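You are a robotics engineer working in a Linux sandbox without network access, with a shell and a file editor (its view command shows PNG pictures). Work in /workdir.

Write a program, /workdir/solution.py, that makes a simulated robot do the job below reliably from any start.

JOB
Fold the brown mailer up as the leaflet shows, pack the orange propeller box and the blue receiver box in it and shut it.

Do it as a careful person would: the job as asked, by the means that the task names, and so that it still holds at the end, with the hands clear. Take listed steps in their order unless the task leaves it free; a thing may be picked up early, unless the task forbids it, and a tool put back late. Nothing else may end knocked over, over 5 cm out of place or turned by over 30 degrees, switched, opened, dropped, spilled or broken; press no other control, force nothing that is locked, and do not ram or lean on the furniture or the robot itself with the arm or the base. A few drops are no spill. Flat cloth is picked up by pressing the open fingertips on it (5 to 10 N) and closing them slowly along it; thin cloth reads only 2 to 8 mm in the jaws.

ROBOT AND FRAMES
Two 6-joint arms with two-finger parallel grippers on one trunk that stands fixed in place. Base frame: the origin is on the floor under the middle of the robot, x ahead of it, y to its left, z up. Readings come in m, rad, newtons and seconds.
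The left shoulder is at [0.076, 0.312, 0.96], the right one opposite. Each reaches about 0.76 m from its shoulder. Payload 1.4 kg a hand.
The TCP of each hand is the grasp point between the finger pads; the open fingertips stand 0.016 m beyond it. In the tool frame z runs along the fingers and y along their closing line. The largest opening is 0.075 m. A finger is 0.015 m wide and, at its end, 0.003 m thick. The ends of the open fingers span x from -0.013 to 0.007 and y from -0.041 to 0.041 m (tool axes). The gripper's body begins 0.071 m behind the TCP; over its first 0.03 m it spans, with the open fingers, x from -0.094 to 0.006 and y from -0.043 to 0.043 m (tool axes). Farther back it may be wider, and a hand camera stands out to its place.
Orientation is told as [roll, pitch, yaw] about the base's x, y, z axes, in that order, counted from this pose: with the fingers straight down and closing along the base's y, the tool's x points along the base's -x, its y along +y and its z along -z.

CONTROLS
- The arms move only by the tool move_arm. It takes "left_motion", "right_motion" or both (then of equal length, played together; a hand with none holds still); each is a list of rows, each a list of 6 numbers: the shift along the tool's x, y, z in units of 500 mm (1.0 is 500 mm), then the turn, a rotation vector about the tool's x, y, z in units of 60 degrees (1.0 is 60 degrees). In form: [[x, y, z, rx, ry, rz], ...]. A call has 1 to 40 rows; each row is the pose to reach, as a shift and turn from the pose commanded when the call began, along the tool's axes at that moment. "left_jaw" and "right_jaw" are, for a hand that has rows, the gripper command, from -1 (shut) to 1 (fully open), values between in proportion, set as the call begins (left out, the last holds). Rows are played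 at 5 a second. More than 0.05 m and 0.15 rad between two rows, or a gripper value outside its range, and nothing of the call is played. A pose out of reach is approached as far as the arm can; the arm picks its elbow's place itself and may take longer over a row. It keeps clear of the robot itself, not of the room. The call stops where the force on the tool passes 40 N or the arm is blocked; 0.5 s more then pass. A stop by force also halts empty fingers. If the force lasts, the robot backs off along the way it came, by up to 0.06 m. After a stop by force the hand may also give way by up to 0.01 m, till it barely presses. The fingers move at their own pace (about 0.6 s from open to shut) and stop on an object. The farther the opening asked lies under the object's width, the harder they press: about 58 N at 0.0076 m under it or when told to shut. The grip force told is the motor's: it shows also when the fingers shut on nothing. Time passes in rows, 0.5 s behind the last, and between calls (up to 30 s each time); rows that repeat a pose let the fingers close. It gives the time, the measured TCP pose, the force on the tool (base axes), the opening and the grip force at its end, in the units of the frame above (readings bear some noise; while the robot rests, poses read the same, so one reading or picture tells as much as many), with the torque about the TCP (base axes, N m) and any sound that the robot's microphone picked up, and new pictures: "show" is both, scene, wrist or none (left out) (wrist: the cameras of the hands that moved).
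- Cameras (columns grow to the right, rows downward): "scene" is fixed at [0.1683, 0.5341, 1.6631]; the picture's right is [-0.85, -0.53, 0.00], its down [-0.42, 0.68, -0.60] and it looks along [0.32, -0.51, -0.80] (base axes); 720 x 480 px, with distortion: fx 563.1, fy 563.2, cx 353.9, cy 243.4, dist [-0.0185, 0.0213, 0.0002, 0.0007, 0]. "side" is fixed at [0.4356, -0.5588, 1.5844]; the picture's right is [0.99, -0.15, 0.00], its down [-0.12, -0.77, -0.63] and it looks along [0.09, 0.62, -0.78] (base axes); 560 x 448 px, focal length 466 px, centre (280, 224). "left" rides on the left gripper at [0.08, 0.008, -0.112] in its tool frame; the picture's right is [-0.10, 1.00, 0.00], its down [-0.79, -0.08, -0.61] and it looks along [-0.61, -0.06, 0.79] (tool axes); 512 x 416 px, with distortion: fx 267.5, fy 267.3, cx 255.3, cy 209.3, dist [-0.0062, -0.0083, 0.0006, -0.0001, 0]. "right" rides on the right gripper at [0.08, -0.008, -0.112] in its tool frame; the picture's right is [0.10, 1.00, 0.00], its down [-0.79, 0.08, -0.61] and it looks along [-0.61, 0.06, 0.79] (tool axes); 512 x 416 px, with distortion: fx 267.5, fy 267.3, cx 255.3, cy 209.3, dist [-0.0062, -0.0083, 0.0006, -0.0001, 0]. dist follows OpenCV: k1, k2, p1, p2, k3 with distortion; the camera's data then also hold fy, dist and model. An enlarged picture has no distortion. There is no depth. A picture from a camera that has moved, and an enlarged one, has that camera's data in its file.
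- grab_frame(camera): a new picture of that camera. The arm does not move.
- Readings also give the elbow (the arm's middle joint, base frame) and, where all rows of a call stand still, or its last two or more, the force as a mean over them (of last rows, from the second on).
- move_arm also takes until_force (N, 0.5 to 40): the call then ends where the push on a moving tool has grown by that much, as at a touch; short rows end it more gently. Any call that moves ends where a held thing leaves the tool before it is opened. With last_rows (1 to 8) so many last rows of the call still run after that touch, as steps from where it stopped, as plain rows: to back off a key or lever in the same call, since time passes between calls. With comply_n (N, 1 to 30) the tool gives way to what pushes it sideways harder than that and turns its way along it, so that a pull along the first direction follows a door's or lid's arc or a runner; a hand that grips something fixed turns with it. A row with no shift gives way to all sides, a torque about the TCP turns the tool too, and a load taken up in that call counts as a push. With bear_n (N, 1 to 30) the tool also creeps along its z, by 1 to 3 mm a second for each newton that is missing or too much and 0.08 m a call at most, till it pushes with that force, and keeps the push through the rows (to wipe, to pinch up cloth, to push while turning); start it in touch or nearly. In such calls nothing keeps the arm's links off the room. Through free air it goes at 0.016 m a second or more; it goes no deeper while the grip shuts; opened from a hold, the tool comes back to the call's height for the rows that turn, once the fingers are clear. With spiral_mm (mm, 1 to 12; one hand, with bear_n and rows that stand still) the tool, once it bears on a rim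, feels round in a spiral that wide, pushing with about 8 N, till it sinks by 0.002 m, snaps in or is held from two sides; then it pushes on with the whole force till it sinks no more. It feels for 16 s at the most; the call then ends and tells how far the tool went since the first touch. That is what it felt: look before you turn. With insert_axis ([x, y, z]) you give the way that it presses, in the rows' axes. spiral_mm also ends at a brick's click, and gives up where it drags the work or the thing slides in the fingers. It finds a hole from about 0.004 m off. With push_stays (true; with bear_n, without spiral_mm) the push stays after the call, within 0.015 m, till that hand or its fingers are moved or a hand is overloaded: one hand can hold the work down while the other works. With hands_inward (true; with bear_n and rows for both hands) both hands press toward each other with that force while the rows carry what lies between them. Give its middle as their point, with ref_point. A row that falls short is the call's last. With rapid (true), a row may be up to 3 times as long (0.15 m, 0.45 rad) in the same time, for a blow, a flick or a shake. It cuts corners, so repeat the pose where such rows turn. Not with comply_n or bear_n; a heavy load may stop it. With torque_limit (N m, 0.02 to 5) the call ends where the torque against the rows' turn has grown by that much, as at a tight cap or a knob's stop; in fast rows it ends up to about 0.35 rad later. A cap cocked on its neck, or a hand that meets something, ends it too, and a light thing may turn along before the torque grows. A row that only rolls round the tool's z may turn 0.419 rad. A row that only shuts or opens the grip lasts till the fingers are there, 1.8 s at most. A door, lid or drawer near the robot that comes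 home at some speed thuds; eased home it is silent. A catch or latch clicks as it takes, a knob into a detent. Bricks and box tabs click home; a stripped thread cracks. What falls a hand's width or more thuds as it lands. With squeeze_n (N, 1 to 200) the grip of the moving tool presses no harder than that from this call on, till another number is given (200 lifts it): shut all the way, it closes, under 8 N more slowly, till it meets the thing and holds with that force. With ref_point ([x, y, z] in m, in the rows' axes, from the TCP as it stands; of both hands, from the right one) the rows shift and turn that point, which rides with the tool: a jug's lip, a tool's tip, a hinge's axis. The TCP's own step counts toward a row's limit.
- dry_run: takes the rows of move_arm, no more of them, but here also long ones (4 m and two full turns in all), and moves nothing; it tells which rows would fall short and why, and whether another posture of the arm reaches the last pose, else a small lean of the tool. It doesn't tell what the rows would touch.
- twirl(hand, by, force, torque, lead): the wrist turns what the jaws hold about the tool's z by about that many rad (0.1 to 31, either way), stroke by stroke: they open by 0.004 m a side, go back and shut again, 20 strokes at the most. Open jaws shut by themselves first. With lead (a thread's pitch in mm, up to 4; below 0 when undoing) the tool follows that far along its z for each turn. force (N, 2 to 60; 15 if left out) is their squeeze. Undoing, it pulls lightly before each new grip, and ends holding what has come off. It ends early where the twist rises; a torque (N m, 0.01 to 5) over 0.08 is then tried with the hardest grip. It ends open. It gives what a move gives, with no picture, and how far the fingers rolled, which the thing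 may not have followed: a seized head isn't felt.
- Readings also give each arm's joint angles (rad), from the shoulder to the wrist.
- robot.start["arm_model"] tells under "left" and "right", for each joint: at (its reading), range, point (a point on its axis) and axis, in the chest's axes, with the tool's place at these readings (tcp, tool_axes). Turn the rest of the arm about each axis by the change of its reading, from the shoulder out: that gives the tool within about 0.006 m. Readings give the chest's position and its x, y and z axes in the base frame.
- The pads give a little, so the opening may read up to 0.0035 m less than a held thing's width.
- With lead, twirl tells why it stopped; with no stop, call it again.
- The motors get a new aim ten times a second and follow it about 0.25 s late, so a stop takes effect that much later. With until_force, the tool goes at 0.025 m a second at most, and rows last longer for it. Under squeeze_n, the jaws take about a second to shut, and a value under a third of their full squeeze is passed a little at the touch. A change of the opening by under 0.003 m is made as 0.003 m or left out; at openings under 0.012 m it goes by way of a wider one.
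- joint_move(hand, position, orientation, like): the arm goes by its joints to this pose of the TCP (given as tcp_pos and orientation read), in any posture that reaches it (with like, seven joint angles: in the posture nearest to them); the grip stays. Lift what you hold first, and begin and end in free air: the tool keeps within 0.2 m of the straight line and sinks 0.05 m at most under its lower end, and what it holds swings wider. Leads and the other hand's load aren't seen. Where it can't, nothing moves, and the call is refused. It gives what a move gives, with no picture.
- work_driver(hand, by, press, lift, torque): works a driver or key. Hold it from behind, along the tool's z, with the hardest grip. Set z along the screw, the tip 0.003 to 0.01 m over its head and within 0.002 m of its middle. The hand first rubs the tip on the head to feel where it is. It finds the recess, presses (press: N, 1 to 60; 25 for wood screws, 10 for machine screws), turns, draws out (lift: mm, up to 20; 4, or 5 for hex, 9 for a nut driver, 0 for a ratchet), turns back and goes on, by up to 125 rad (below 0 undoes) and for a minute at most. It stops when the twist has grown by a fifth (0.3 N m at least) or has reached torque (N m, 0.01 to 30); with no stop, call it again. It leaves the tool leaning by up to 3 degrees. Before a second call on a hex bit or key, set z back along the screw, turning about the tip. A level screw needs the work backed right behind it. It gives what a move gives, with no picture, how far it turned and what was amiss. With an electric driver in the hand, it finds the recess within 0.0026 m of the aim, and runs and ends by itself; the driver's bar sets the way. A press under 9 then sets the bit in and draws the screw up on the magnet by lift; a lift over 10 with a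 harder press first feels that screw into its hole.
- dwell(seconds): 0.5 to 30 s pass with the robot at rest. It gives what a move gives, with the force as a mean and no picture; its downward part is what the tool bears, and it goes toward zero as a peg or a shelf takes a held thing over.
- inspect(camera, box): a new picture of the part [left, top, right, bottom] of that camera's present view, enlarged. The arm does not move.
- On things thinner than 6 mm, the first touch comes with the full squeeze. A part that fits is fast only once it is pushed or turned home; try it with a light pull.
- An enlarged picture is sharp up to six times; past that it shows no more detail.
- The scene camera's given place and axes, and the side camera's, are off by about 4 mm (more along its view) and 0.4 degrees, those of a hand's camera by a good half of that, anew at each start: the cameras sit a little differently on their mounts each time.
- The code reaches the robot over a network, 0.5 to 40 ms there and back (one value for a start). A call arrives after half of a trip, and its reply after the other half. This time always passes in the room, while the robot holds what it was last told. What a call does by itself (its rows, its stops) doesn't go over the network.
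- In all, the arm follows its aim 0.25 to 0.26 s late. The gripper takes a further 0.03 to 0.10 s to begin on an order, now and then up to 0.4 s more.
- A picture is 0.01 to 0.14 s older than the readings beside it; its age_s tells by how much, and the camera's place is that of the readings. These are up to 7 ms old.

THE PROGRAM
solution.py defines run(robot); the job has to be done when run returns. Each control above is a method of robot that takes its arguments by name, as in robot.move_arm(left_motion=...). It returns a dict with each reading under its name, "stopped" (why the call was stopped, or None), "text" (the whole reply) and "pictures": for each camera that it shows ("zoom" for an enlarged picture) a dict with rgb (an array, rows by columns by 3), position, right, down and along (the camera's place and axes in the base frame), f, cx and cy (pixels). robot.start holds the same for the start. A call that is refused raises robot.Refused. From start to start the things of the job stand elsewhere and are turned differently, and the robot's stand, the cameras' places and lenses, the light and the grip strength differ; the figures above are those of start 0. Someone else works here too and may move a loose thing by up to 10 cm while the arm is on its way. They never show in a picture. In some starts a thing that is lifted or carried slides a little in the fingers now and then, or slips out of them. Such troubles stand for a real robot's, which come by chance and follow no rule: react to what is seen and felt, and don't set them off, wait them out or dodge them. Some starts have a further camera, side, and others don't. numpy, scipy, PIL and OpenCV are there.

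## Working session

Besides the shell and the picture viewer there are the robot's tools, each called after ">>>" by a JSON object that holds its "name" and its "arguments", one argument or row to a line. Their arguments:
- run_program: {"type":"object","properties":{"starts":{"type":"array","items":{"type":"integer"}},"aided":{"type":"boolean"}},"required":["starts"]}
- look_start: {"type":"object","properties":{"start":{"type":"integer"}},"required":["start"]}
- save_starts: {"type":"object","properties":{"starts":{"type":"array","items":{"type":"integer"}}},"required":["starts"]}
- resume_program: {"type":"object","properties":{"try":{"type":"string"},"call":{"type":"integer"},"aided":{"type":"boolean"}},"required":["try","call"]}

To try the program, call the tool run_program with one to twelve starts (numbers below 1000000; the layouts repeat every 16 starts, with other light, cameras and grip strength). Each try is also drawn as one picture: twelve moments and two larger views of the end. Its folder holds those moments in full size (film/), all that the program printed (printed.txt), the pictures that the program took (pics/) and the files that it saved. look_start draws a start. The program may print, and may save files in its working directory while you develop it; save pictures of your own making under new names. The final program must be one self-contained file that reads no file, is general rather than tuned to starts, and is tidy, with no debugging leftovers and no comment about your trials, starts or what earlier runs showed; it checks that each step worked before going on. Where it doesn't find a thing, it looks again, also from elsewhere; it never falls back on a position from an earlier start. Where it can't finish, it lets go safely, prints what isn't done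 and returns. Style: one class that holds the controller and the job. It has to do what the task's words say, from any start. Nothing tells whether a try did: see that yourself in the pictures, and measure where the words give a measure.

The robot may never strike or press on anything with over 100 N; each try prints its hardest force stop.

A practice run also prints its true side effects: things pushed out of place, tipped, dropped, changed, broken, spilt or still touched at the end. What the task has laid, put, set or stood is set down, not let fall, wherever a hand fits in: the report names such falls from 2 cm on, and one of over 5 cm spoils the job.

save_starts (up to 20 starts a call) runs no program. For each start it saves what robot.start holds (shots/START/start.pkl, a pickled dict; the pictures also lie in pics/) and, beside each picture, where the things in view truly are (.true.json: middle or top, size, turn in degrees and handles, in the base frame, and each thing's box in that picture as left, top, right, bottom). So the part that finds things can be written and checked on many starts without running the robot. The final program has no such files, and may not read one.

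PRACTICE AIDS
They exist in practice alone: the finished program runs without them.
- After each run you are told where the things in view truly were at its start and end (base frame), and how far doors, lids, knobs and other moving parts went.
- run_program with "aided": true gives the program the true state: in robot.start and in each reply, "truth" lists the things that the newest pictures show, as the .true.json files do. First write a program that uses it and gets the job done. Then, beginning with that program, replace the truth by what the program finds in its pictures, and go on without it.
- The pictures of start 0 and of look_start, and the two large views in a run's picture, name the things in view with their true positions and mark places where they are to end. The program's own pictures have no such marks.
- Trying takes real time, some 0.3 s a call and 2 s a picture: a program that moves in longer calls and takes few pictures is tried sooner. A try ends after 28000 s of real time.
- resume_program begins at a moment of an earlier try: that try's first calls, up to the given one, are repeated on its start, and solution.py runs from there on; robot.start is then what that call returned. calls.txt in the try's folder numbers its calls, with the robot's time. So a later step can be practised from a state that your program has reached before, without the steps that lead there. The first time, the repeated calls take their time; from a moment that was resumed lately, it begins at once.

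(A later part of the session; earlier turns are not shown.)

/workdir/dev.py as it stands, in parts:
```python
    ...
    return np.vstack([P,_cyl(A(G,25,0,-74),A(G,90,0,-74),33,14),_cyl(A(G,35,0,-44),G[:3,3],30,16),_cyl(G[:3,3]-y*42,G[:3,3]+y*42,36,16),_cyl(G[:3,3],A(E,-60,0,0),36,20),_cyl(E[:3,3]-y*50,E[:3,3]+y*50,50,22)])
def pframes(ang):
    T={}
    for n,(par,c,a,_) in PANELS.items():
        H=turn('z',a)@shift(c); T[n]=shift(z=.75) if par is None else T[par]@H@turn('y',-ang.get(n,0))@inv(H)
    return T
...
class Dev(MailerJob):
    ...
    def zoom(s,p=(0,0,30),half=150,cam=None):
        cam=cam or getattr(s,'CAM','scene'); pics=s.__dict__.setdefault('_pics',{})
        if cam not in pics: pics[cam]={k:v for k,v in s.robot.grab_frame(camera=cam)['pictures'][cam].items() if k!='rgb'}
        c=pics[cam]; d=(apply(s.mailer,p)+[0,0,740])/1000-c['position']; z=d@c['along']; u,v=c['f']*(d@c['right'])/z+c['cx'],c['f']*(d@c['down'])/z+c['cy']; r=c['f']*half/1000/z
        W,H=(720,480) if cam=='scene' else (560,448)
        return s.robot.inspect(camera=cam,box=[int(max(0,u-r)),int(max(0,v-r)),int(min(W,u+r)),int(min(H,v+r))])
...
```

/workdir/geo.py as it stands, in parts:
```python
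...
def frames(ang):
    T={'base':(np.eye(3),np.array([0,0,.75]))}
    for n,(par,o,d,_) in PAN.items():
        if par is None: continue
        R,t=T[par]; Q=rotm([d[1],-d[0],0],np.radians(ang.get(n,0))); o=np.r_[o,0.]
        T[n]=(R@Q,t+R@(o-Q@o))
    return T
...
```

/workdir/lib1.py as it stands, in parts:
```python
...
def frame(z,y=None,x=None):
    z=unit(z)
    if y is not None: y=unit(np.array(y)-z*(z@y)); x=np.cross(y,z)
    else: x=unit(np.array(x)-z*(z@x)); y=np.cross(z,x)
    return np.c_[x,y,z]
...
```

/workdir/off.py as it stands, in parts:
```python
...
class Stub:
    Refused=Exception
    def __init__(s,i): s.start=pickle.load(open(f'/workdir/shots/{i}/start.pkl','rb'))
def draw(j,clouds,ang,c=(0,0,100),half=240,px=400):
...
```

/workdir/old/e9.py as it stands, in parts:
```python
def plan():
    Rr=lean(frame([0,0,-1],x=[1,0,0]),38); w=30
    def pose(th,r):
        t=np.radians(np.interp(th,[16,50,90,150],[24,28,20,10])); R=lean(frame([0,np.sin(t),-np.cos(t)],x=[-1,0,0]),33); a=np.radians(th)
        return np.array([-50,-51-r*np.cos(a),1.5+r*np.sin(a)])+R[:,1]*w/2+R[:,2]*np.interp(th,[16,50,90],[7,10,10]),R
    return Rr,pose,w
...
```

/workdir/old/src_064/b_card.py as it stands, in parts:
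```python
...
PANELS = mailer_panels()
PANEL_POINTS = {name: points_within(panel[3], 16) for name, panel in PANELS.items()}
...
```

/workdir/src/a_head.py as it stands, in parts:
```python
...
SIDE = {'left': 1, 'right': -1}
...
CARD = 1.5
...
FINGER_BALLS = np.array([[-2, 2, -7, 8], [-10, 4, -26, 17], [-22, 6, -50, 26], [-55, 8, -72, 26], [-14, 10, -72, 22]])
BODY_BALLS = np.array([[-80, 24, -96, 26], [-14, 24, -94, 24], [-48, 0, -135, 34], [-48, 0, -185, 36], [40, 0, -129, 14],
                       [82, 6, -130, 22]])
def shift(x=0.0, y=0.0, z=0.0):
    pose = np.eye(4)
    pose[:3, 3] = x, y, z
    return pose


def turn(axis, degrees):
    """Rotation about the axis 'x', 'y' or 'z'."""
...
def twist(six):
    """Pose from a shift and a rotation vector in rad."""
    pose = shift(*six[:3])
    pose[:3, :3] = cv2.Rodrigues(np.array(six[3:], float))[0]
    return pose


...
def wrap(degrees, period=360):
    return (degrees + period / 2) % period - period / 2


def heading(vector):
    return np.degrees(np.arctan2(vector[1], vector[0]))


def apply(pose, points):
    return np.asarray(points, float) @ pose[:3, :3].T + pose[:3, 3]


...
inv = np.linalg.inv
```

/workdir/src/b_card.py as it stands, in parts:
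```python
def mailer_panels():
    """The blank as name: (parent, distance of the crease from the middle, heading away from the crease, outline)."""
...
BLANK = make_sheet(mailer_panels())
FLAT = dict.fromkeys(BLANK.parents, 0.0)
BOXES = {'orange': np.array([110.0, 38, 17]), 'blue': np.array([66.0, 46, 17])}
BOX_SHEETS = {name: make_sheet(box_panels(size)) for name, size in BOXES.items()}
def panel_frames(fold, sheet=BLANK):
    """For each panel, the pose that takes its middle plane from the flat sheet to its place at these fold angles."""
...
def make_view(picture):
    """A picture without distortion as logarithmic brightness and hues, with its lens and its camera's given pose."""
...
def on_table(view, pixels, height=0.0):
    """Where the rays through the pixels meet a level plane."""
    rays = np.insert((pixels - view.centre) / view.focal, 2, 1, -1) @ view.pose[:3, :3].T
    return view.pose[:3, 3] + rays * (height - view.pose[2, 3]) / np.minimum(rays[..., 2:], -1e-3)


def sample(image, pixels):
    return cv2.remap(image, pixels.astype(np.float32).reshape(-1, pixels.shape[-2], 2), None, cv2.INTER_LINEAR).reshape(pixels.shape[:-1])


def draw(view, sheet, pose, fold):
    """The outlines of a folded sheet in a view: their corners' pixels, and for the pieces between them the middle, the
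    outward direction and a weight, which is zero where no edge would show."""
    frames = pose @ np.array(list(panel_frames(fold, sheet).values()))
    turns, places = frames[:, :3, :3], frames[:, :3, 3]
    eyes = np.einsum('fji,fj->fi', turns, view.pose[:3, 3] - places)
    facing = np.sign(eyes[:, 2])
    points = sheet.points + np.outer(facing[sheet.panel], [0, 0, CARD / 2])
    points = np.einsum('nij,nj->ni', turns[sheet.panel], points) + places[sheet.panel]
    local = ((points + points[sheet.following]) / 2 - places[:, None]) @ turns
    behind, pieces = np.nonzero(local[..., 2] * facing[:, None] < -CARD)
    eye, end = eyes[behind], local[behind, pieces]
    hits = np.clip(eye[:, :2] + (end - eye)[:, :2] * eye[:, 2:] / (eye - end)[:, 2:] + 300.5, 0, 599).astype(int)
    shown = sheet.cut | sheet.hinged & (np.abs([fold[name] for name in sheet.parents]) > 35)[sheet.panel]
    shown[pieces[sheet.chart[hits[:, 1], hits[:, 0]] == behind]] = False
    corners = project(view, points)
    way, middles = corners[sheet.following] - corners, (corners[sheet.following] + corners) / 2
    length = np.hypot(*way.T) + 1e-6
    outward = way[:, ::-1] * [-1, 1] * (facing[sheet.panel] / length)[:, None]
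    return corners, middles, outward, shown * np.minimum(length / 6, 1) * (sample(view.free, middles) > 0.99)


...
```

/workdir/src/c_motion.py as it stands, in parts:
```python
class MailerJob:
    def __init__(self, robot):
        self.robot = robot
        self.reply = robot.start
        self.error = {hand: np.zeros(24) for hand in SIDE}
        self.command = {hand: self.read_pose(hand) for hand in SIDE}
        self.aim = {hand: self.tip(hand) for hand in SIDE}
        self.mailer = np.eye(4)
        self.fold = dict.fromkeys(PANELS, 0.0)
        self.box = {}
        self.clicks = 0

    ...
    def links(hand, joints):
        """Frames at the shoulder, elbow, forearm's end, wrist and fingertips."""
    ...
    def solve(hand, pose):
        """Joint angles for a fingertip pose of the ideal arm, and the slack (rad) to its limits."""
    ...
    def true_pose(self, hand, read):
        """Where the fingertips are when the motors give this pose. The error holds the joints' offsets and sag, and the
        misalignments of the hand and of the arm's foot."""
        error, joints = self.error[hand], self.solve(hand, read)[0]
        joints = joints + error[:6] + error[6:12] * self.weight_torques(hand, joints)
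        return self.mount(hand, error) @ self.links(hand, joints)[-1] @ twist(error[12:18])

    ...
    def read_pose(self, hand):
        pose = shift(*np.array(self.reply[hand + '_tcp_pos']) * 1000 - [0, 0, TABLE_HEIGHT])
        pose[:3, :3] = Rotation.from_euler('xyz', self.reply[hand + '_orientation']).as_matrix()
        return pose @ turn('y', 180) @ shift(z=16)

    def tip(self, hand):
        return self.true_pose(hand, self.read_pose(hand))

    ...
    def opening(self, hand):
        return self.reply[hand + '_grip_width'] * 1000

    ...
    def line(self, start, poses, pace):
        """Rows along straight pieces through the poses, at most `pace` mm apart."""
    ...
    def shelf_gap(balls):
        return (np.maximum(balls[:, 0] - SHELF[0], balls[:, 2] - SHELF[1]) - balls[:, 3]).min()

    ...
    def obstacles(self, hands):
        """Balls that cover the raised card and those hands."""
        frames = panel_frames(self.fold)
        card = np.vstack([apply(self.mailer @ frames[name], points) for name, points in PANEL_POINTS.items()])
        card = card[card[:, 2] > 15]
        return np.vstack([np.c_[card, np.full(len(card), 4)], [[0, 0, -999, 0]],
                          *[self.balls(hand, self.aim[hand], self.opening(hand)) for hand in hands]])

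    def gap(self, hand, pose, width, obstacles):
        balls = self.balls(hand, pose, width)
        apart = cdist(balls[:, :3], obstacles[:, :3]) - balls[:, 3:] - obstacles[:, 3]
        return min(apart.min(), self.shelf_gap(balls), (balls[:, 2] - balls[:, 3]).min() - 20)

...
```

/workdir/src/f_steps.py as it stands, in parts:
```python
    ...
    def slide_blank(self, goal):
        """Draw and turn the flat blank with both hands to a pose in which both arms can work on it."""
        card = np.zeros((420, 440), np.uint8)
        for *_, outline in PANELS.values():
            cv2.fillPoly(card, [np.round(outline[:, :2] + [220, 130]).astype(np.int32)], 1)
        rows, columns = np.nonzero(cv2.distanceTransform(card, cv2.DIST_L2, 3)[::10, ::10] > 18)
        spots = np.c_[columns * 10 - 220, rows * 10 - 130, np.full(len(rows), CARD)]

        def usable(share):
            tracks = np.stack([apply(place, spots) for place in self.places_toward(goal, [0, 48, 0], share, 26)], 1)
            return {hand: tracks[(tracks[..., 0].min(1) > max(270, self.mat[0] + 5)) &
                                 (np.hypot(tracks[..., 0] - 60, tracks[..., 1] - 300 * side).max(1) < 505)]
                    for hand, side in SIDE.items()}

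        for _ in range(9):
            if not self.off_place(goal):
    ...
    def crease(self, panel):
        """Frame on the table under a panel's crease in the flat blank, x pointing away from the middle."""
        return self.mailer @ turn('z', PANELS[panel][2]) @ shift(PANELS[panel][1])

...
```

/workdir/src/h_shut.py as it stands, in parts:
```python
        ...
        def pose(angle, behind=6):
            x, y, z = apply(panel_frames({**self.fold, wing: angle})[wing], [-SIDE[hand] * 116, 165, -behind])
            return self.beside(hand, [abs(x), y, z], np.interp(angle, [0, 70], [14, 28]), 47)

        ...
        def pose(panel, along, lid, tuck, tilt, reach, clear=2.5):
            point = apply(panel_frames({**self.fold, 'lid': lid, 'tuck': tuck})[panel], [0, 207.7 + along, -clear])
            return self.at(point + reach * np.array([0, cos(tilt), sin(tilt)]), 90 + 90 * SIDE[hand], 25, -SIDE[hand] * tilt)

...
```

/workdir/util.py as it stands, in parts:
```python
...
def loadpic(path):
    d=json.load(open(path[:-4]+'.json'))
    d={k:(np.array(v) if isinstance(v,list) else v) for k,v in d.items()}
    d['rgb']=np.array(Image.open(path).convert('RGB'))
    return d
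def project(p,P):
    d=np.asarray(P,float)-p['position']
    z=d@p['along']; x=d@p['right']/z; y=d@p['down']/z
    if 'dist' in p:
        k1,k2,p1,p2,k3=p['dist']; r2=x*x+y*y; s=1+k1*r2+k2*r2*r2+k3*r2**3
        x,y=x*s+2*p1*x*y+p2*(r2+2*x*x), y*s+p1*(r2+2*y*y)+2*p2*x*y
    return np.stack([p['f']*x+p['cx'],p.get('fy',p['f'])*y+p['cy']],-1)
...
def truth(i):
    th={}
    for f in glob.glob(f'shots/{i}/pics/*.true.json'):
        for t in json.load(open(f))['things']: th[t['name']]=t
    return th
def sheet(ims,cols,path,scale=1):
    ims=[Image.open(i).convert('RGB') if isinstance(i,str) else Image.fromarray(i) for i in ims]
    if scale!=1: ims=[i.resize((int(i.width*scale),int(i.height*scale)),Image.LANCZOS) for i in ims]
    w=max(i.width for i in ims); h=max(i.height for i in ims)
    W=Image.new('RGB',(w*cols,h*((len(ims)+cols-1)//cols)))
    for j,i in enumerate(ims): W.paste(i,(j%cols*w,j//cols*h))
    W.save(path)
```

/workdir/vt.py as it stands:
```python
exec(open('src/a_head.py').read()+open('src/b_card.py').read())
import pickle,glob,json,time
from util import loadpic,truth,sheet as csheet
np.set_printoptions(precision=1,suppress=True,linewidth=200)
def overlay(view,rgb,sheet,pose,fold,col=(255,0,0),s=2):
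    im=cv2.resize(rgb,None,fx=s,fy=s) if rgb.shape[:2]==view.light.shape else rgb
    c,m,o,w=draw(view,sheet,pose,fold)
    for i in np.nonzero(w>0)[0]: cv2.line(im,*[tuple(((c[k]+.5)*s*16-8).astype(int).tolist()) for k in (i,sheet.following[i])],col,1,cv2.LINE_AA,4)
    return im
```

View /workdir/start0/pics/000_scene.png

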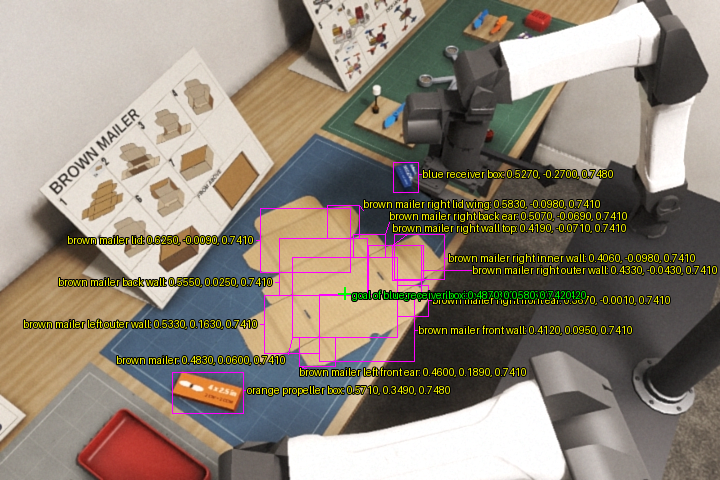

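View /workdir/start0/pics/000_right.png

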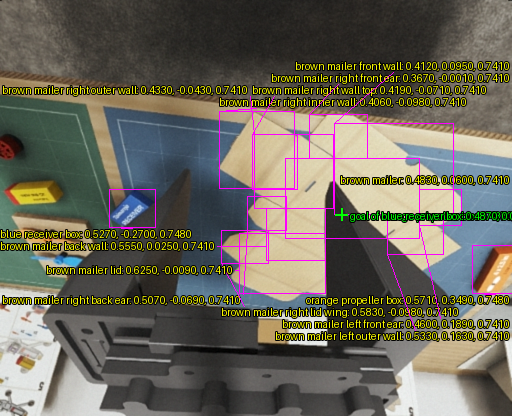

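```bash
cd /workdir; ls runs/004_start2/pics | head -70 | tr '\n' ' '; python - <<'E'
from util import *
import glob
f=sorted(glob.glob('runs/064*/pics/*zoom*.png'))[0]; p=loadpic(f); print(p['rgb'].shape,{k:v for k,v in p.items() if k!='rgb'})
ims=[]
for r in ('004_start2','004_start10','005_start15'):
  for h in ('left','right'):
    fs=sorted(glob.glob(f'runs/{r}/pics/*{h}.png'))[1:]
    A=np.array([np.array(Image.open(f).convert('RGB')) for f in fs]); print(r,h,len(fs))
    m=np.percentile(A,70,axis=0).astype(np.uint8)
    ims.append(cv2.resize(m[150:230,150:360],None,fx=3,fy=3,interpolation=cv2.INTER_CUBIC))
sheet(ims,2,'v/a.png')
E
```

```text
000_left.json 000_left.png 000_right.json 000_right.png 000_scene.json 000_scene.png 000_side.json 000_side.png 002_left.json 002_left.png 003_left.json 003_left.png 005_left.json 005_left.png 006_left.json 006_left.png 007_left.json 007_left.png 009_left.json 009_left.png 010_left.json 010_left.png 012_left.json 012_left.png 013_left.json 013_left.png 015_left.json 015_left.png 016_left.json 016_left.png 017_left.json 017_left.png 019_left.json 019_left.png 020_left.json 020_left.png 021_left.json 021_left.png 023_left.json 023_left.png 024_left.json 024_left.png 026_left.json 026_left.png 027_left.json 027_left.png 029_left.json 029_left.png 032_right.json 032_right.png 033_right.json 033_right.png 035_right.json 035_right.png 036_right.json 036_right.png 038_right.json 038_right.png 039_right.json 039_right.png 040_right.json 040_right.png 042_right.json 042_right.png 043_right.json 043_right.png 045_right.json 045_right.png 046_right.json 046_right.png (482, 720, 3) {'position': array([ 0.7463, -0.7655,  1.4258]), 'right': array([0.8595, 0.5111, 0.    ]), 'down': array([ 0.3255, -0.5474, -0.7709]), 'along': array([-0.394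 ,  0.6627, -0.6369]), 'f': 1710.2, 'cx': 137.3, 'cy': 279.5, 'age_s': 0.035}
004_start2 left 20
004_start2 right 20
004_start10 left 20
004_start10 right 20
005_start15 left 0Traceback (most recent call last):
  File "<stdin>", line 9, in <module>
    return _quantile_unchecked(
        a, q, axis, out, overwrite_input, method, keepdims, weights)
    return _ureduce(a,
                    func=_quantile_ureduce_func,
    ...<5 lines>...
                    overwrite_input=overwrite_input,
                    method=method)
    r = func(a, **kwargs)
    result = _quantile(arr,
                       quantiles=q,
    ...<2 lines>...
                       out=out,
                       weights=wgt)
    slices_having_nans = np.isnan(arr[-1, ...])
                                  ~~~^^^^^^^^^
IndexError: index -1 is out of bounds for axis 0 with size 0
```

View /workdir/v/a.png

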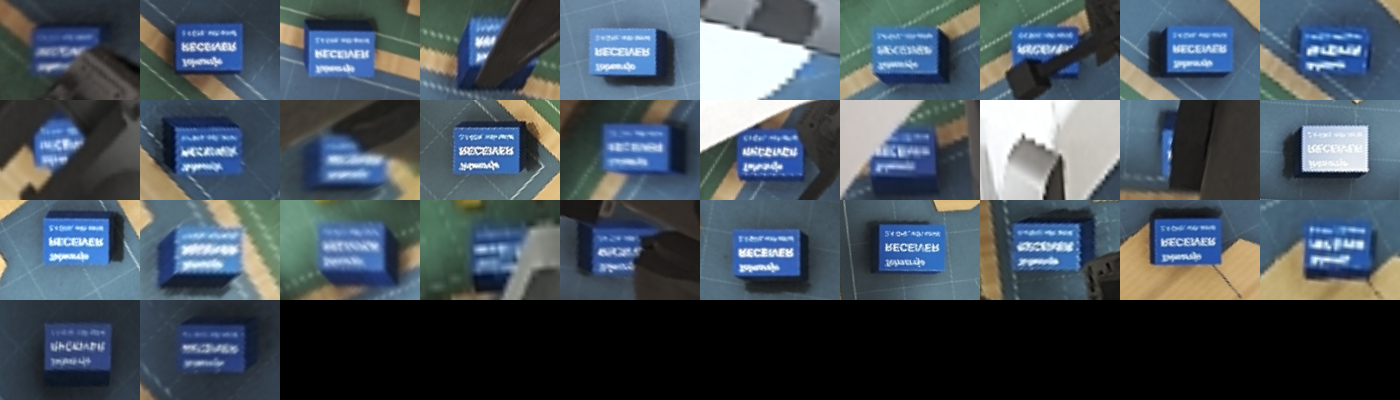

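```bash
cd /workdir; python - <<'E'
from util import *
import glob
ims=[]
for r in ('004_start2','004_start10','004_start15'):
  for h in ('left','right'):
    fs=sorted(glob.glob(f'runs/{r}/pics/*{h}.png'))[1:]
    if not fs: continue
    A=np.array([np.array(Image.open(f).convert('RGB')) for f in fs]); print(r,h,len(fs))
    m=np.percentile(A,70,axis=0).astype(np.uint8)
    ims.append(cv2.resize(m[150:230,150:360],None,fx=3,fy=3,interpolation=cv2.INTER_CUBIC))
sheet(ims,2,'v/a.png')
E
```

```text
004_start2 left 20
004_start2 right 20
004_start10 left 20
004_start10 right 20
004_start15 left 20
004_start15 right 20
```

View /workdir/v/a.png

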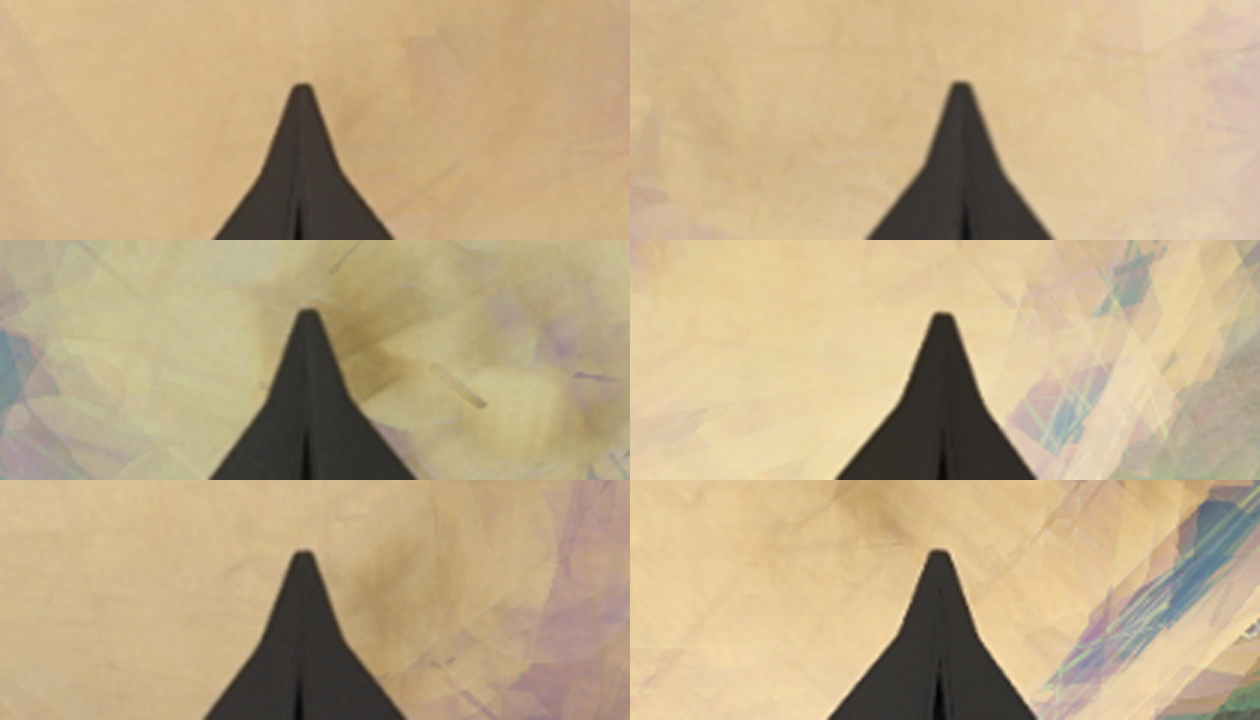

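```bash
cd /workdir; python - <<'E'
from util import *
t=truth(1); print([k for k in t if not k.startswith('brown mailer ')])
for k in t:
    if not k.startswith('brown mailer '): print({a:b for a,b in t[k].items() if a not in('box',)})
E
cat > vp.py <<'E'
exec(open('vt.py').read())
PLAN=np.stack(np.meshgrid(np.arange(130,830,2.5),np.arange(-600,600,2.5),indexing='ij'),-1)
import sys
ims=[]
for i in eval(sys.argv[1]):
    st=pickle.load(open(f'shots/{i}/start.pkl','rb')); best=None
    for c in ('scene',):
        p=st['pictures'][c]; v=make_view(p); px=project(v,np.insert(PLAN,2,0,-1))
        im=cv2.remap(p['rgb'],px.astype(np.float32),None,cv2.INTER_LINEAR)[::-1,::-1].copy()
        for x in range(200,830,100): r=int((827.5-x)/2.5); im[r,::6]=255; cv2.putText(im,str(x),(2,r),0,.35,(255,255,0))
        cv2.putText(im,f'{i} {v.pose[:3,3].round()}',(40,12),0,.45,(255,0,0)); ims.append(im)
csheet(ims,3,'v/a.png')
E
python vp.py "[1,3,7,8,11,12,13,2,5]"
```

```text
['brown mailer', 'orange propeller box', 'blue receiver box']
{'name': 'brown mailer', 'centre': [0.324, -0.042, 0.741], 'size': [0.171, 0.102, 0.002], 'yaw': -89.0, 'tilt': 0, 'foot_top_z': [0.74, 0.742]}
{'name': 'orange propeller box', 'centre': [0.477, 0.256, 0.748], 'size': [0.11, 0.038, 0.017], 'yaw': -166.0, 'tilt': 0, 'foot_top_z': [0.74, 0.757]}
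{'name': 'blue receiver box', 'centre': [0.359, -0.35, 0.748], 'size': [0.066, 0.046, 0.017], 'yaw': -15.0, 'tilt': 0, 'foot_top_z': [0.74, 0.757]}
```

View /workdir/v/a.png

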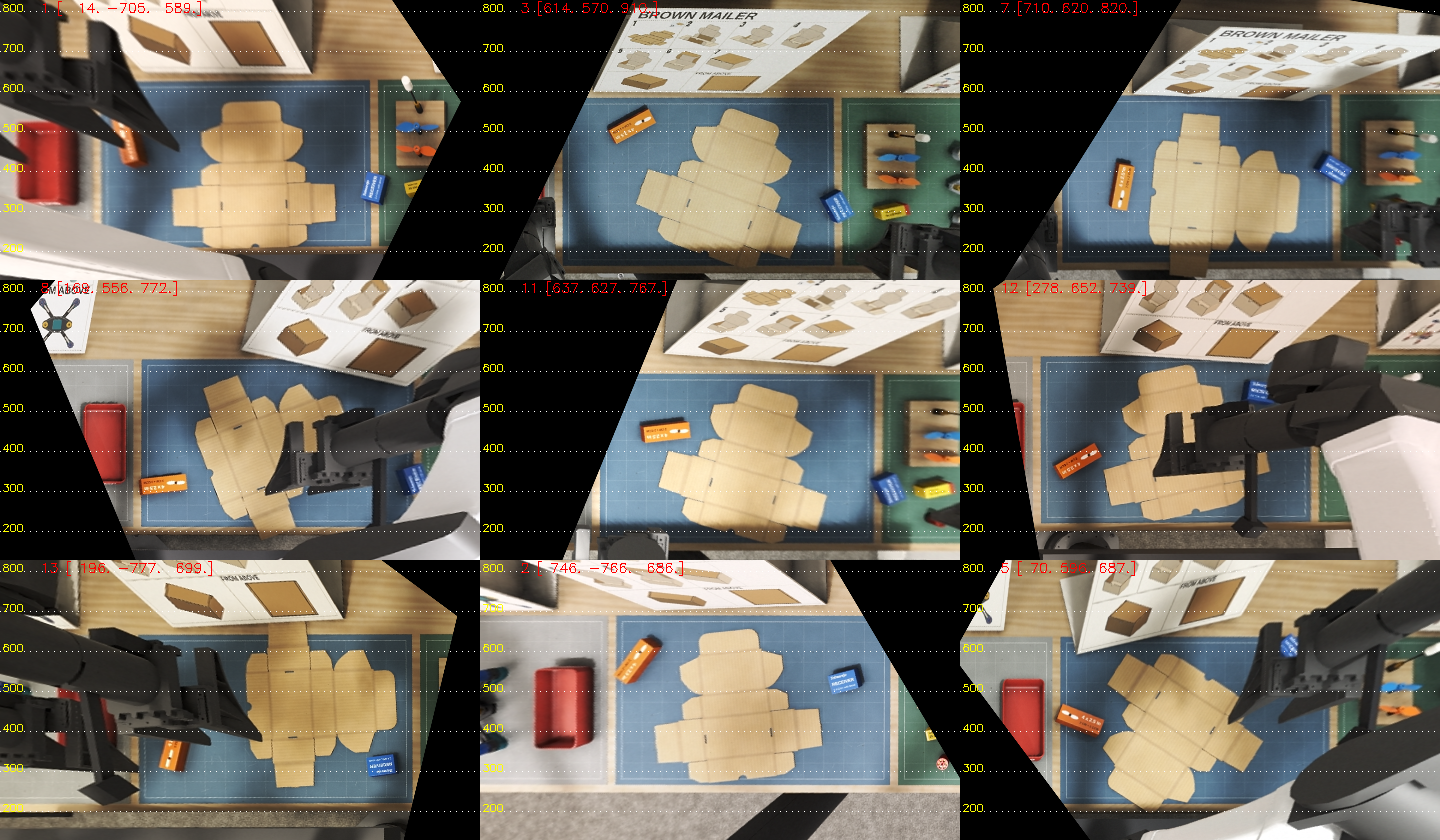

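```bash
cd /workdir; python - <<'E'
import re
def sub(f,a,b,n=1):
    s=open(f).read(); assert s.count(a)>=1,(f,a); open(f,'w').write(s.replace(a,b))
sub('src/c_motion.py',"""        self.mailer = np.eye(4)
        self.fold = dict.fromkeys(PANELS, 0.0)
        self.box = {}
""","""        pictures = {camera: make_view(picture) for camera, picture in robot.start['pictures'].items()}
        self.seat = {hand: inv(self.read_pose(hand)) @ pictures[hand].given for hand in SIDE}
        self.fixed = {camera: view for camera, view in pictures.items() if camera not in SIDE}
        self.skew = {camera: np.zeros(6) for camera in pictures}
        self.mat = np.array([[130.0, -600], [830, 600]])
        self.mailer = shift(400)
        self.fold = dict(FLAT)
        self.doubt = {}
        self.box = {}
""")
sub('src/c_motion.py',"""        frames = panel_frames(self.fold)
        card = np.vstack([apply(self.mailer @ frames[name], points) for name, points in PANEL_POINTS.items()])
""","""        outlines = [apply(self.mailer @ frame, BLANK.points[row[::2]]) for frame, row in zip(panel_frames(self.fold).values(), BLANK.rows)]
        card = np.vstack(outlines + [(outline[::2] + outline.mean(0)) / 2 for outline in outlines])
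""")
sub('src/c_motion.py',"""        return min(apart.min(), self.shelf_gap(balls), (balls[:, 2] - balls[:, 3]).min() - 20)""",
"""        leaflet = max(560, self.mat[1, 0] - 65) + 0.5 * balls[:, 2] - balls[:, 0] - balls[:, 3]
        return min(apart.min(), self.shelf_gap(balls), (balls[:, 2] - balls[:, 3]).min() - 20, leaflet.min() + 10)""")
sub('src/f_steps.py',"""        card = np.zeros((420, 440), np.uint8)
        for *_, outline in PANELS.values():
            cv2.fillPoly(card, [np.round(outline[:, :2] + [220, 130]).astype(np.int32)], 1)
        rows, columns = np.nonzero(cv2.distanceTransform(card, cv2.DIST_L2, 3)[::10, ::10] > 18)
        spots = np.c_[columns * 10 - 220, rows * 10 - 130, np.full(len(rows), CARD)]
""","""        rows, columns = np.nonzero(cv2.distanceTransform(np.uint8(BLANK.chart >= 0), cv2.DIST_L2, 3)[::10, ::10] > 18)
        spots = np.c_[columns * 10 - 300, rows * 10 - 300, np.full(len(rows), CARD)]
""")
sub('src/f_steps.py',"self.mat[0] + 5","self.mat[0, 0] + 5")
sub('src/f_steps.py',"self.mailer @ turn('z', PANELS[panel][2]) @ shift(PANELS[panel][1])","self.mailer @ BLANK.creases[panel][0]")
sub('dev.py',"def pframes(ang):","PANELS={n:(a,b,c,np.c_[o,np.zeros(len(o))]) for n,(a,b,c,o) in mailer_panels().items()}\ndef pframes(ang):")
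sub('src/a_head.py',"BODY_BALLS =","FINGER_HULL = np.array([[x, y, z] for z, back, thick in ((2, -10, 5), (-30, -34, 12), (-72, -95, 27)) for x in (back, 8) for y in (-2, thick)])\nFINGER_APEX = np.array([5.0, 38.8, 0])\nBODY_BALLS =")
sub('src/a_head.py',"SHELF = ","PLAN = np.stack(np.meshgrid(np.arange(130, 830, 4), np.arange(-600, 600, 4), indexing='ij'), -1)\nSHELF = ")
sub('src/b_card.py',"def draw(view","""def plan(views, feature, height=0.0):
    \"\"\"The views' mean of a feature over the table, as seen from above; zero where none of them sees it.\"\"\"
    points, total, weights = np.insert(PLAN, 2, height, -1), 0, 0.05
    for view in views:
        pixels = project(view, points)
        weight = sample(view.free, pixels)
        total, weights = total + weight * sample(feature(view), pixels), weights + weight
    return (total / weights).astype(np.float32)


def search(image, outline, border, step):
    \"\"\"The pose at which an outline (a map at 1 mm) is best filled, and its border best left empty, in a plan image; and
    how well, up to 1.\"\"\"
    outline = np.uint8(outline)
    ring = cv2.dilate(outline, np.ones((2 * border + 1,) * 2)) - outline
    weights = (outline / outline.sum() - ring / ring.sum()).astype(np.float32) * 8
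    span = np.arange(-1, 1.01, 1 / np.ceil(np.hypot(*np.argwhere(ring).T - 300).max() / 4))
    offsets = np.stack(np.meshgrid(*[span * (len(span) - 1) * 2] * 2, indexing='ij'), -1)
    best = -1, None
    for yaw in range(0, 360, step):
        template = sample(weights, offsets @ turn('z', yaw)[:2, :2] + 300)
        _, score, _, (column, row) = cv2.minMaxLoc(cv2.filter2D(image, -1, template, borderType=cv2.BORDER_CONSTANT))
        best = max(best, (score, shift(*PLAN[row, column]) @ turn('z', yaw)), key=lambda choice: choice[0])
    return best[::-1]


def colour_of(thing, view):
    \"\"\"How much each pixel has the colour of the mailer, a box or the mat, from -1 to 1.\"\"\"
    warmth, green = view.warmth, view.green
    if thing == 'mailer':
        return np.clip(warmth / 0.25, -1, 1)
    if thing == 'mat':
        return np.clip(np.minimum(-warmth - 0.2, 0.16 - green) / 0.08, -1, 1)
    if thing == 'blue':
        colour = (-warmth / 2 - green - 0.3) / 0.08
    else:
        colour = np.minimum(np.minimum(warmth - 0.8, 1.05 - warmth / 2 + green), warmth / 2 - green - 0.2) / 0.12
    return np.clip(colour, -1, 1)


def draw(view""")
E
cat > src/d_vision.py <<'E'

    # ---------------------------------------------------------------- seeing

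    def camera_pose(self, camera, given):
        if camera in SIDE:
            given = self.true_pose(camera, given @ inv(self.seat[camera])) @ self.seat[camera]
        return given @ twist(self.skew[camera])

    def take(self, camera, points=None):
        """A new picture. That of a fixed camera is enlarged around the points."""
        if points is not None and camera in self.fixed:
            pixels = project(self.fixed[camera], points)
            box = np.clip([pixels.min(0), pixels.max(0)], 0, self.fixed[camera].free.shape[::-1]).astype(int)
            if np.ptp(box, axis=0).min() > 40:
                return self.robot.inspect(camera=camera, box=box.ravel().tolist())['pictures']['zoom']
        return self.robot.grab_frame(camera=camera)['pictures'][camera]

    def see(self, camera, points=None):
        """A new view in which the arms are masked out."""
        view = make_view(self.take(camera, points))
        view.camera, view.pose = camera, self.camera_pose(camera, view.given)
        for hand in SIDE:
            pose, width = self.tip(hand), self.opening(hand)
            if hand == camera:
                view.free[int(0.72 * len(view.free)):] = 0
                for side in (1, -1):
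                    corners = project(view, apply(pose, (FINGER_HULL + [0, width / 2, 0]) * [1, side, 1]))
                    cv2.fillConvexPoly(view.free, cv2.convexHull(corners.astype(np.int32)), 0)
                continue
            joints = [frame[:3, 3] for frame in self.links(hand, self.solve(hand, pose)[0])[:2]]
            balls = np.vstack([self.balls(hand, pose, width), np.c_[np.linspace(*joints, 6), np.full(6, 52)]])
            depths = (balls[:, :3] - view.pose[:3, 3]) @ view.pose[:3, 2]
            for pixel, radius, depth in zip(project(view, balls[:, :3]), balls[:, 3] + 9, depths):
                if depth > radius:
                    cv2.circle(view.free, pixel.astype(int).tolist(), int(radius * view.focal[0] / depth), 0, -1)
        return view

    def paint(self, views, thing):
        """Prepare the views for tracking a thing. The wood around the mat has the colour of the card."""
        for view in views:
            view.colour = view.match = colour_of(thing, view)
            if thing == 'mailer':
                behind = on_table(view, np.dstack(np.indices(view.free.shape)[::-1]))[..., :2]
                on_mat = ((behind > self.mat[0] + 8) & (behind < self.mat[1] - 8)).all(-1)
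                view.match = np.where(on_mat, view.colour, np.minimum(view.colour, 0))
        return views

    def find_mat(self, views):
        blue = np.uint8(plan(views, lambda view: colour_of('mat', view)) > 0.3)
        _, labels, stats, _ = cv2.connectedComponentsWithStats(cv2.morphologyEx(blue, cv2.MORPH_OPEN, np.ones((5, 5))))
        points = PLAN[(labels > 0) & (stats[labels, cv2.CC_STAT_AREA] > 500)]
        if len(points) > 2000:
            self.mat = np.percentile(points, [0.3, 99.7], axis=0)
        return len(points) > 2000

    def find_blank(self, views):
        self.mailer, score = search(plan(self.paint(views, 'mailer'), lambda view: view.match), BLANK.chart >= 0, 16, 4)
        return score

    def find_box(self, views, name):
        def closed(view):
            size = int(9 * view.focal[0] / view.pose[2, 3] * 0.8) | 1
            return cv2.morphologyEx(colour_of(name, view), cv2.MORPH_CLOSE, np.ones((size, size)))

        return search(plan(views, closed, BOXES[name][2]), BOX_SHEETS[name].chart == 0, 12, 10)
E
cat > vt1.py <<'E'
exec(open('off.py').read())
from util import truth,sheet as csheet
import time
class St:
    Refused=Exception
    def __init__(s,i): s.start=pickle.load(open(f'shots/{i}/start.pkl','rb'))
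    def grab_frame(s,camera): return s.start
for i in eval(sys.argv[1]):
    j=MailerJob(St(i)); t=truth(i); t0=time.time()
    views=[j.see(c) for c in j.fixed]
    ok=j.find_mat(views); sc=j.find_blank(views); m=t['brown mailer']
    out=[i,len(views),ok,j.mat.ravel().round(),np.ptp(j.mat,axis=0).round(),'blank %.2f'%sc,j.mailer[:2,3]-np.array(m['centre'][:2])*1000,round(wrap(heading(j.mailer[:,0])-m['yaw']))]
    for n,k in (('orange','orange propeller box'),('blue','blue receiver box')):
        p,sc=j.find_box(views,n); m=t.get(k)
        out+=[n[0]+' %.2f'%sc]+([(p[:2,3]-np.array(m['centre'][:2])*1000).round(),round(wrap(heading(p[:,0])-m['yaw'],180))] if m else [None])
    print(*out,'%.1f'%(time.time()-t0))
E
python vt1.py "range(16)"
```

```text
0 2 True [ 378. -284.  790.  392.] [412. 676.] blank 0.74 [7. 0.] 0 o 0.47 [ 3. -1.] 3 b 0.50 [15. -6.] -80 0.6
1 2 True [ 230. -360.  642.  340.] [412. 700.] blank 0.68 [10. -6.] 1 o 0.50 [1. 4.] 16 b 0.63 [-5.  6.] -5 0.7
2 2 True [ 270. -432.  686.  252.] [416. 684.] blank 0.79 [-2.  8.] 0 o 0.56 [3. 1.] -3 b 0.56 [ 4. -4.] -4 0.6
3 2 True [ 178. -312.  582.  388.] [404. 700.] blank 0.79 [-5. -6.] 2 o 0.61 [-5.  1.] 2 b 0.62 [ 9. 10.] 81 0.6
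4 2 True [ 270. -376.  678.  292.] [408. 668.] blank 0.82 [-6.  5.] 1 o 0.63 [-3. -3.] -3 b 0.52 [-20.  13.] -83 0.6
5 2 True [ 226. -328.  634.  344.] [408. 672.] blank 0.80 [ 3. -1.] -1 o 0.55 [-1.  2.] 1 b 0.61 [12. 16.] 87 0.6
6 2 True [ 233. -320.  626.  336.] [393. 656.] blank 0.67 [-2.  1.] 1 o 0.55 [7. 3.] 7 b 0.68 [-5.  1.] 4 0.6
7 2 True [ 186. -368.  582.  340.] [396. 708.] blank 0.79 [ 1. -2.] 1 o 0.53 [ 5. -1.] 1 b 0.58 [-7. -8.] -87 0.6
8 2 True [ 214. -392.  626.  244.] [412. 636.] blank 0.61 [7. 7.] -1 o 0.51 [-5. 16.] -6 b 0.37 [-10.  20.] 0 0.6
9 2 True [ 270. -428.  682.  248.] [412. 676.] blank 0.74 [-5.  3.] 0 o 0.45 [ 83. 223.] 4 b 0.37 [133. 925.] -86 0.6
10 2 True [ 322. -276.  730.  376.] [408. 652.] blank 0.80 [-6. -9.] 1 o 0.48 [ 52. 232.] 14 b 0.36 [-3. -8.] 0 0.6
11 2 True [ 190. -376.  590.  296.] [400. 672.] blank 0.74 [ 3. -4.] 2 o 0.54 [7. 7.] -7 b 0.55 [1. 6.] -74 0.6
12 2 True [ 226. -272.  634.  396.] [408. 668.] blank 0.78 [4. 1.] 2 o 0.42 [  5. 160.] 60 b 0.58 [ 5. -1.] 0 0.6
13 2 True [ 226. -428.  638.  240.] [412. 668.] blank 0.74 [ 2. -1.] 1 o 0.59 [6. 4.] 4 b 0.63 [ 4. -2.] 3 0.5
14 2 True [ 326. -432.  738.  232.] [412. 664.] blank 0.80 [ 4. -5.] 1 o 0.56 [-46. 237.] 63 b 0.59 [ 6. -8.] -6 0.5
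15 2 True [ 322. -324.  734.  344.] [412. 668.] blank 0.81 [-1.  1.] 1 o 0.56 [-6.  4.] 5 b 0.60 [-14.  15.] -84 0.5
```

>>> {"name": "save_starts", "arguments": {
  "starts": [16,17,18,19,20,21,22,23,24,25,26,27,28,29,30,31,32,33,34,35]
}}

```text
shots/16: start.pkl, pics/000_scene.true.json, pics/000_right.true.json, pics/000_left.true.json, pics/000_side.true.json
shots/17: start.pkl, pics/000_scene.true.json, pics/000_right.true.json, pics/000_left.true.json, pics/000_side.true.json
shots/18: start.pkl, pics/000_scene.true.json, pics/000_right.true.json, pics/000_left.true.json, pics/000_side.true.json
shots/19: start.pkl, pics/000_scene.true.json, pics/000_right.true.json, pics/000_left.true.json, pics/000_side.true.json
shots/20: start.pkl, pics/000_scene.true.json, pics/000_right.true.json, pics/000_left.true.json, pics/000_side.true.json
shots/21: start.pkl, pics/000_scene.true.json, pics/000_right.true.json, pics/000_left.true.json, pics/000_side.true.json
shots/22: start.pkl, pics/000_scene.true.json, pics/000_right.true.json, pics/000_left.true.json, pics/000_side.true.json
shots/23: start.pkl, pics/000_scene.true.json, pics/000_right.true.json, pics/000_left.true.json, pics/000_side.true.json
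shots/24: start.pkl, pics/000_scene.true.json, pics/000_right.true.json, pics/000_left.true.json, pics/000_side.true.json
shots/25: start.pkl, pics/000_scene.true.json, pics/000_right.true.json, pics/000_left.true.json, pics/000_side.true.json
shots/26: start.pkl, pics/000_scene.true.json, pics/000_right.true.json, pics/000_left.true.json, pics/000_side.true.json
shots/27: start.pkl, pics/000_scene.true.json, pics/000_right.true.json, pics/000_left.true.json, pics/000_side.true.json
shots/28: start.pkl, pics/000_scene.true.json, pics/000_right.true.json, pics/000_left.true.json, pics/000_side.true.json
shots/29: start.pkl, pics/000_scene.true.json, pics/000_right.true.json, pics/000_left.true.json, pics/000_side.true.json
shots/30: start.pkl, pics/000_scene.true.json, pics/000_right.true.json, pics/000_left.true.json, pics/000_side.true.json
shots/31: start.pkl, pics/000_scene.true.json, pics/000_right.true.json, pics/000_left.true.json, pics/000_side.true.json
shots/32: start.pkl, pics/000_scene.true.json, pics/000_right.true.json, pics/000_left.true.json, pics/000_side.true.json
shots/33: start.pkl, pics/000_scene.true.json, pics/000_right.true.json, pics/000_left.true.json, pics/000_side.true.json
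shots/34: start.pkl, pics/000_scene.true.json, pics/000_right.true.json, pics/000_left.true.json, pics/000_side.true.json
shots/35: start.pkl, pics/000_scene.true.json, pics/000_right.true.json, pics/000_left.true.json, pics/000_side.true.json
```

```bash
cd /workdir; cat > vt2.py <<'E'
exec(open('off.py').read())
from util import truth,sheet as csheet
class St:
    Refused=Exception
    def __init__(s,i): s.start=pickle.load(open(f'shots/{i}/start.pkl','rb'))
    def grab_frame(s,camera): return s.start
im=np.full((700,900,3),255,np.uint8)
f=lambda a,b:(int(300+a*350),int(420-b*280))
for a in np.arange(-.8,1.7,.2): cv2.line(im,f(a,-1),f(a,1.5),(220,220,220)); cv2.putText(im,'%.1f'%a,f(a,-.95),0,.35,(0,0,0)); cv2.line(im,f(-1,a),f(2,a),(220,220,220)); cv2.putText(im,'%.1f'%a,f(-.85,a),0,.35,(0,0,0))
for i in range(36):
    j=MailerJob(St(i)); t=truth(i); views=[j.see(c) for c in j.fixed]; j.find_mat(views)
    P=lambda k:shift(*np.array(t[k]['centre'][:2])*1000)@turn('z',t[k]['yaw'])
    g=lambda a,b,z:np.stack(np.meshgrid(np.linspace(-a,a,15),np.linspace(-b,b,9),[z]),-1).reshape(-1,3)
    sets=[('o',apply(P('orange propeller box'),g(48,13,17)),(255,128,0)),('b',apply(P('blue receiver box'),g(26,17,17)),(0,0,255)),('c',apply(P('brown mailer'),g(80,50,1)),(120,80,30)),
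      ('m',g(180,300,0)+[*j.mat.mean(0),0],(0,170,200)),('t',g(150,80,10)+[j.mat[:,0].mean(),j.mat[1,1]+150,0],(255,0,0))]
    for v in views:
        for k,pts,col in sets:
            px=project(v,pts); ok=sample(v.free,px)>.99
            w,gr=sample(v.warmth,px)[ok],sample(v.green,px)[ok]; rg,gb=w/2-gr,w/2+gr
            sel={'o':w>=np.percentile(w,50) if len(w) else w>0,'b':w<=np.percentile(w,50) if len(w) else w>0,'c':w>-9,'m':w<-.05,'t':rg>.3}[k]
            if ok.mean()>.7 and sel.sum()>5: cv2.circle(im,f(np.median(rg[sel]),np.median(gb[sel])),3,col,-1)
from PIL import Image; Image.fromarray(im).save('v/a.png')
E
python vt2.py
```

```text
(no output)
```

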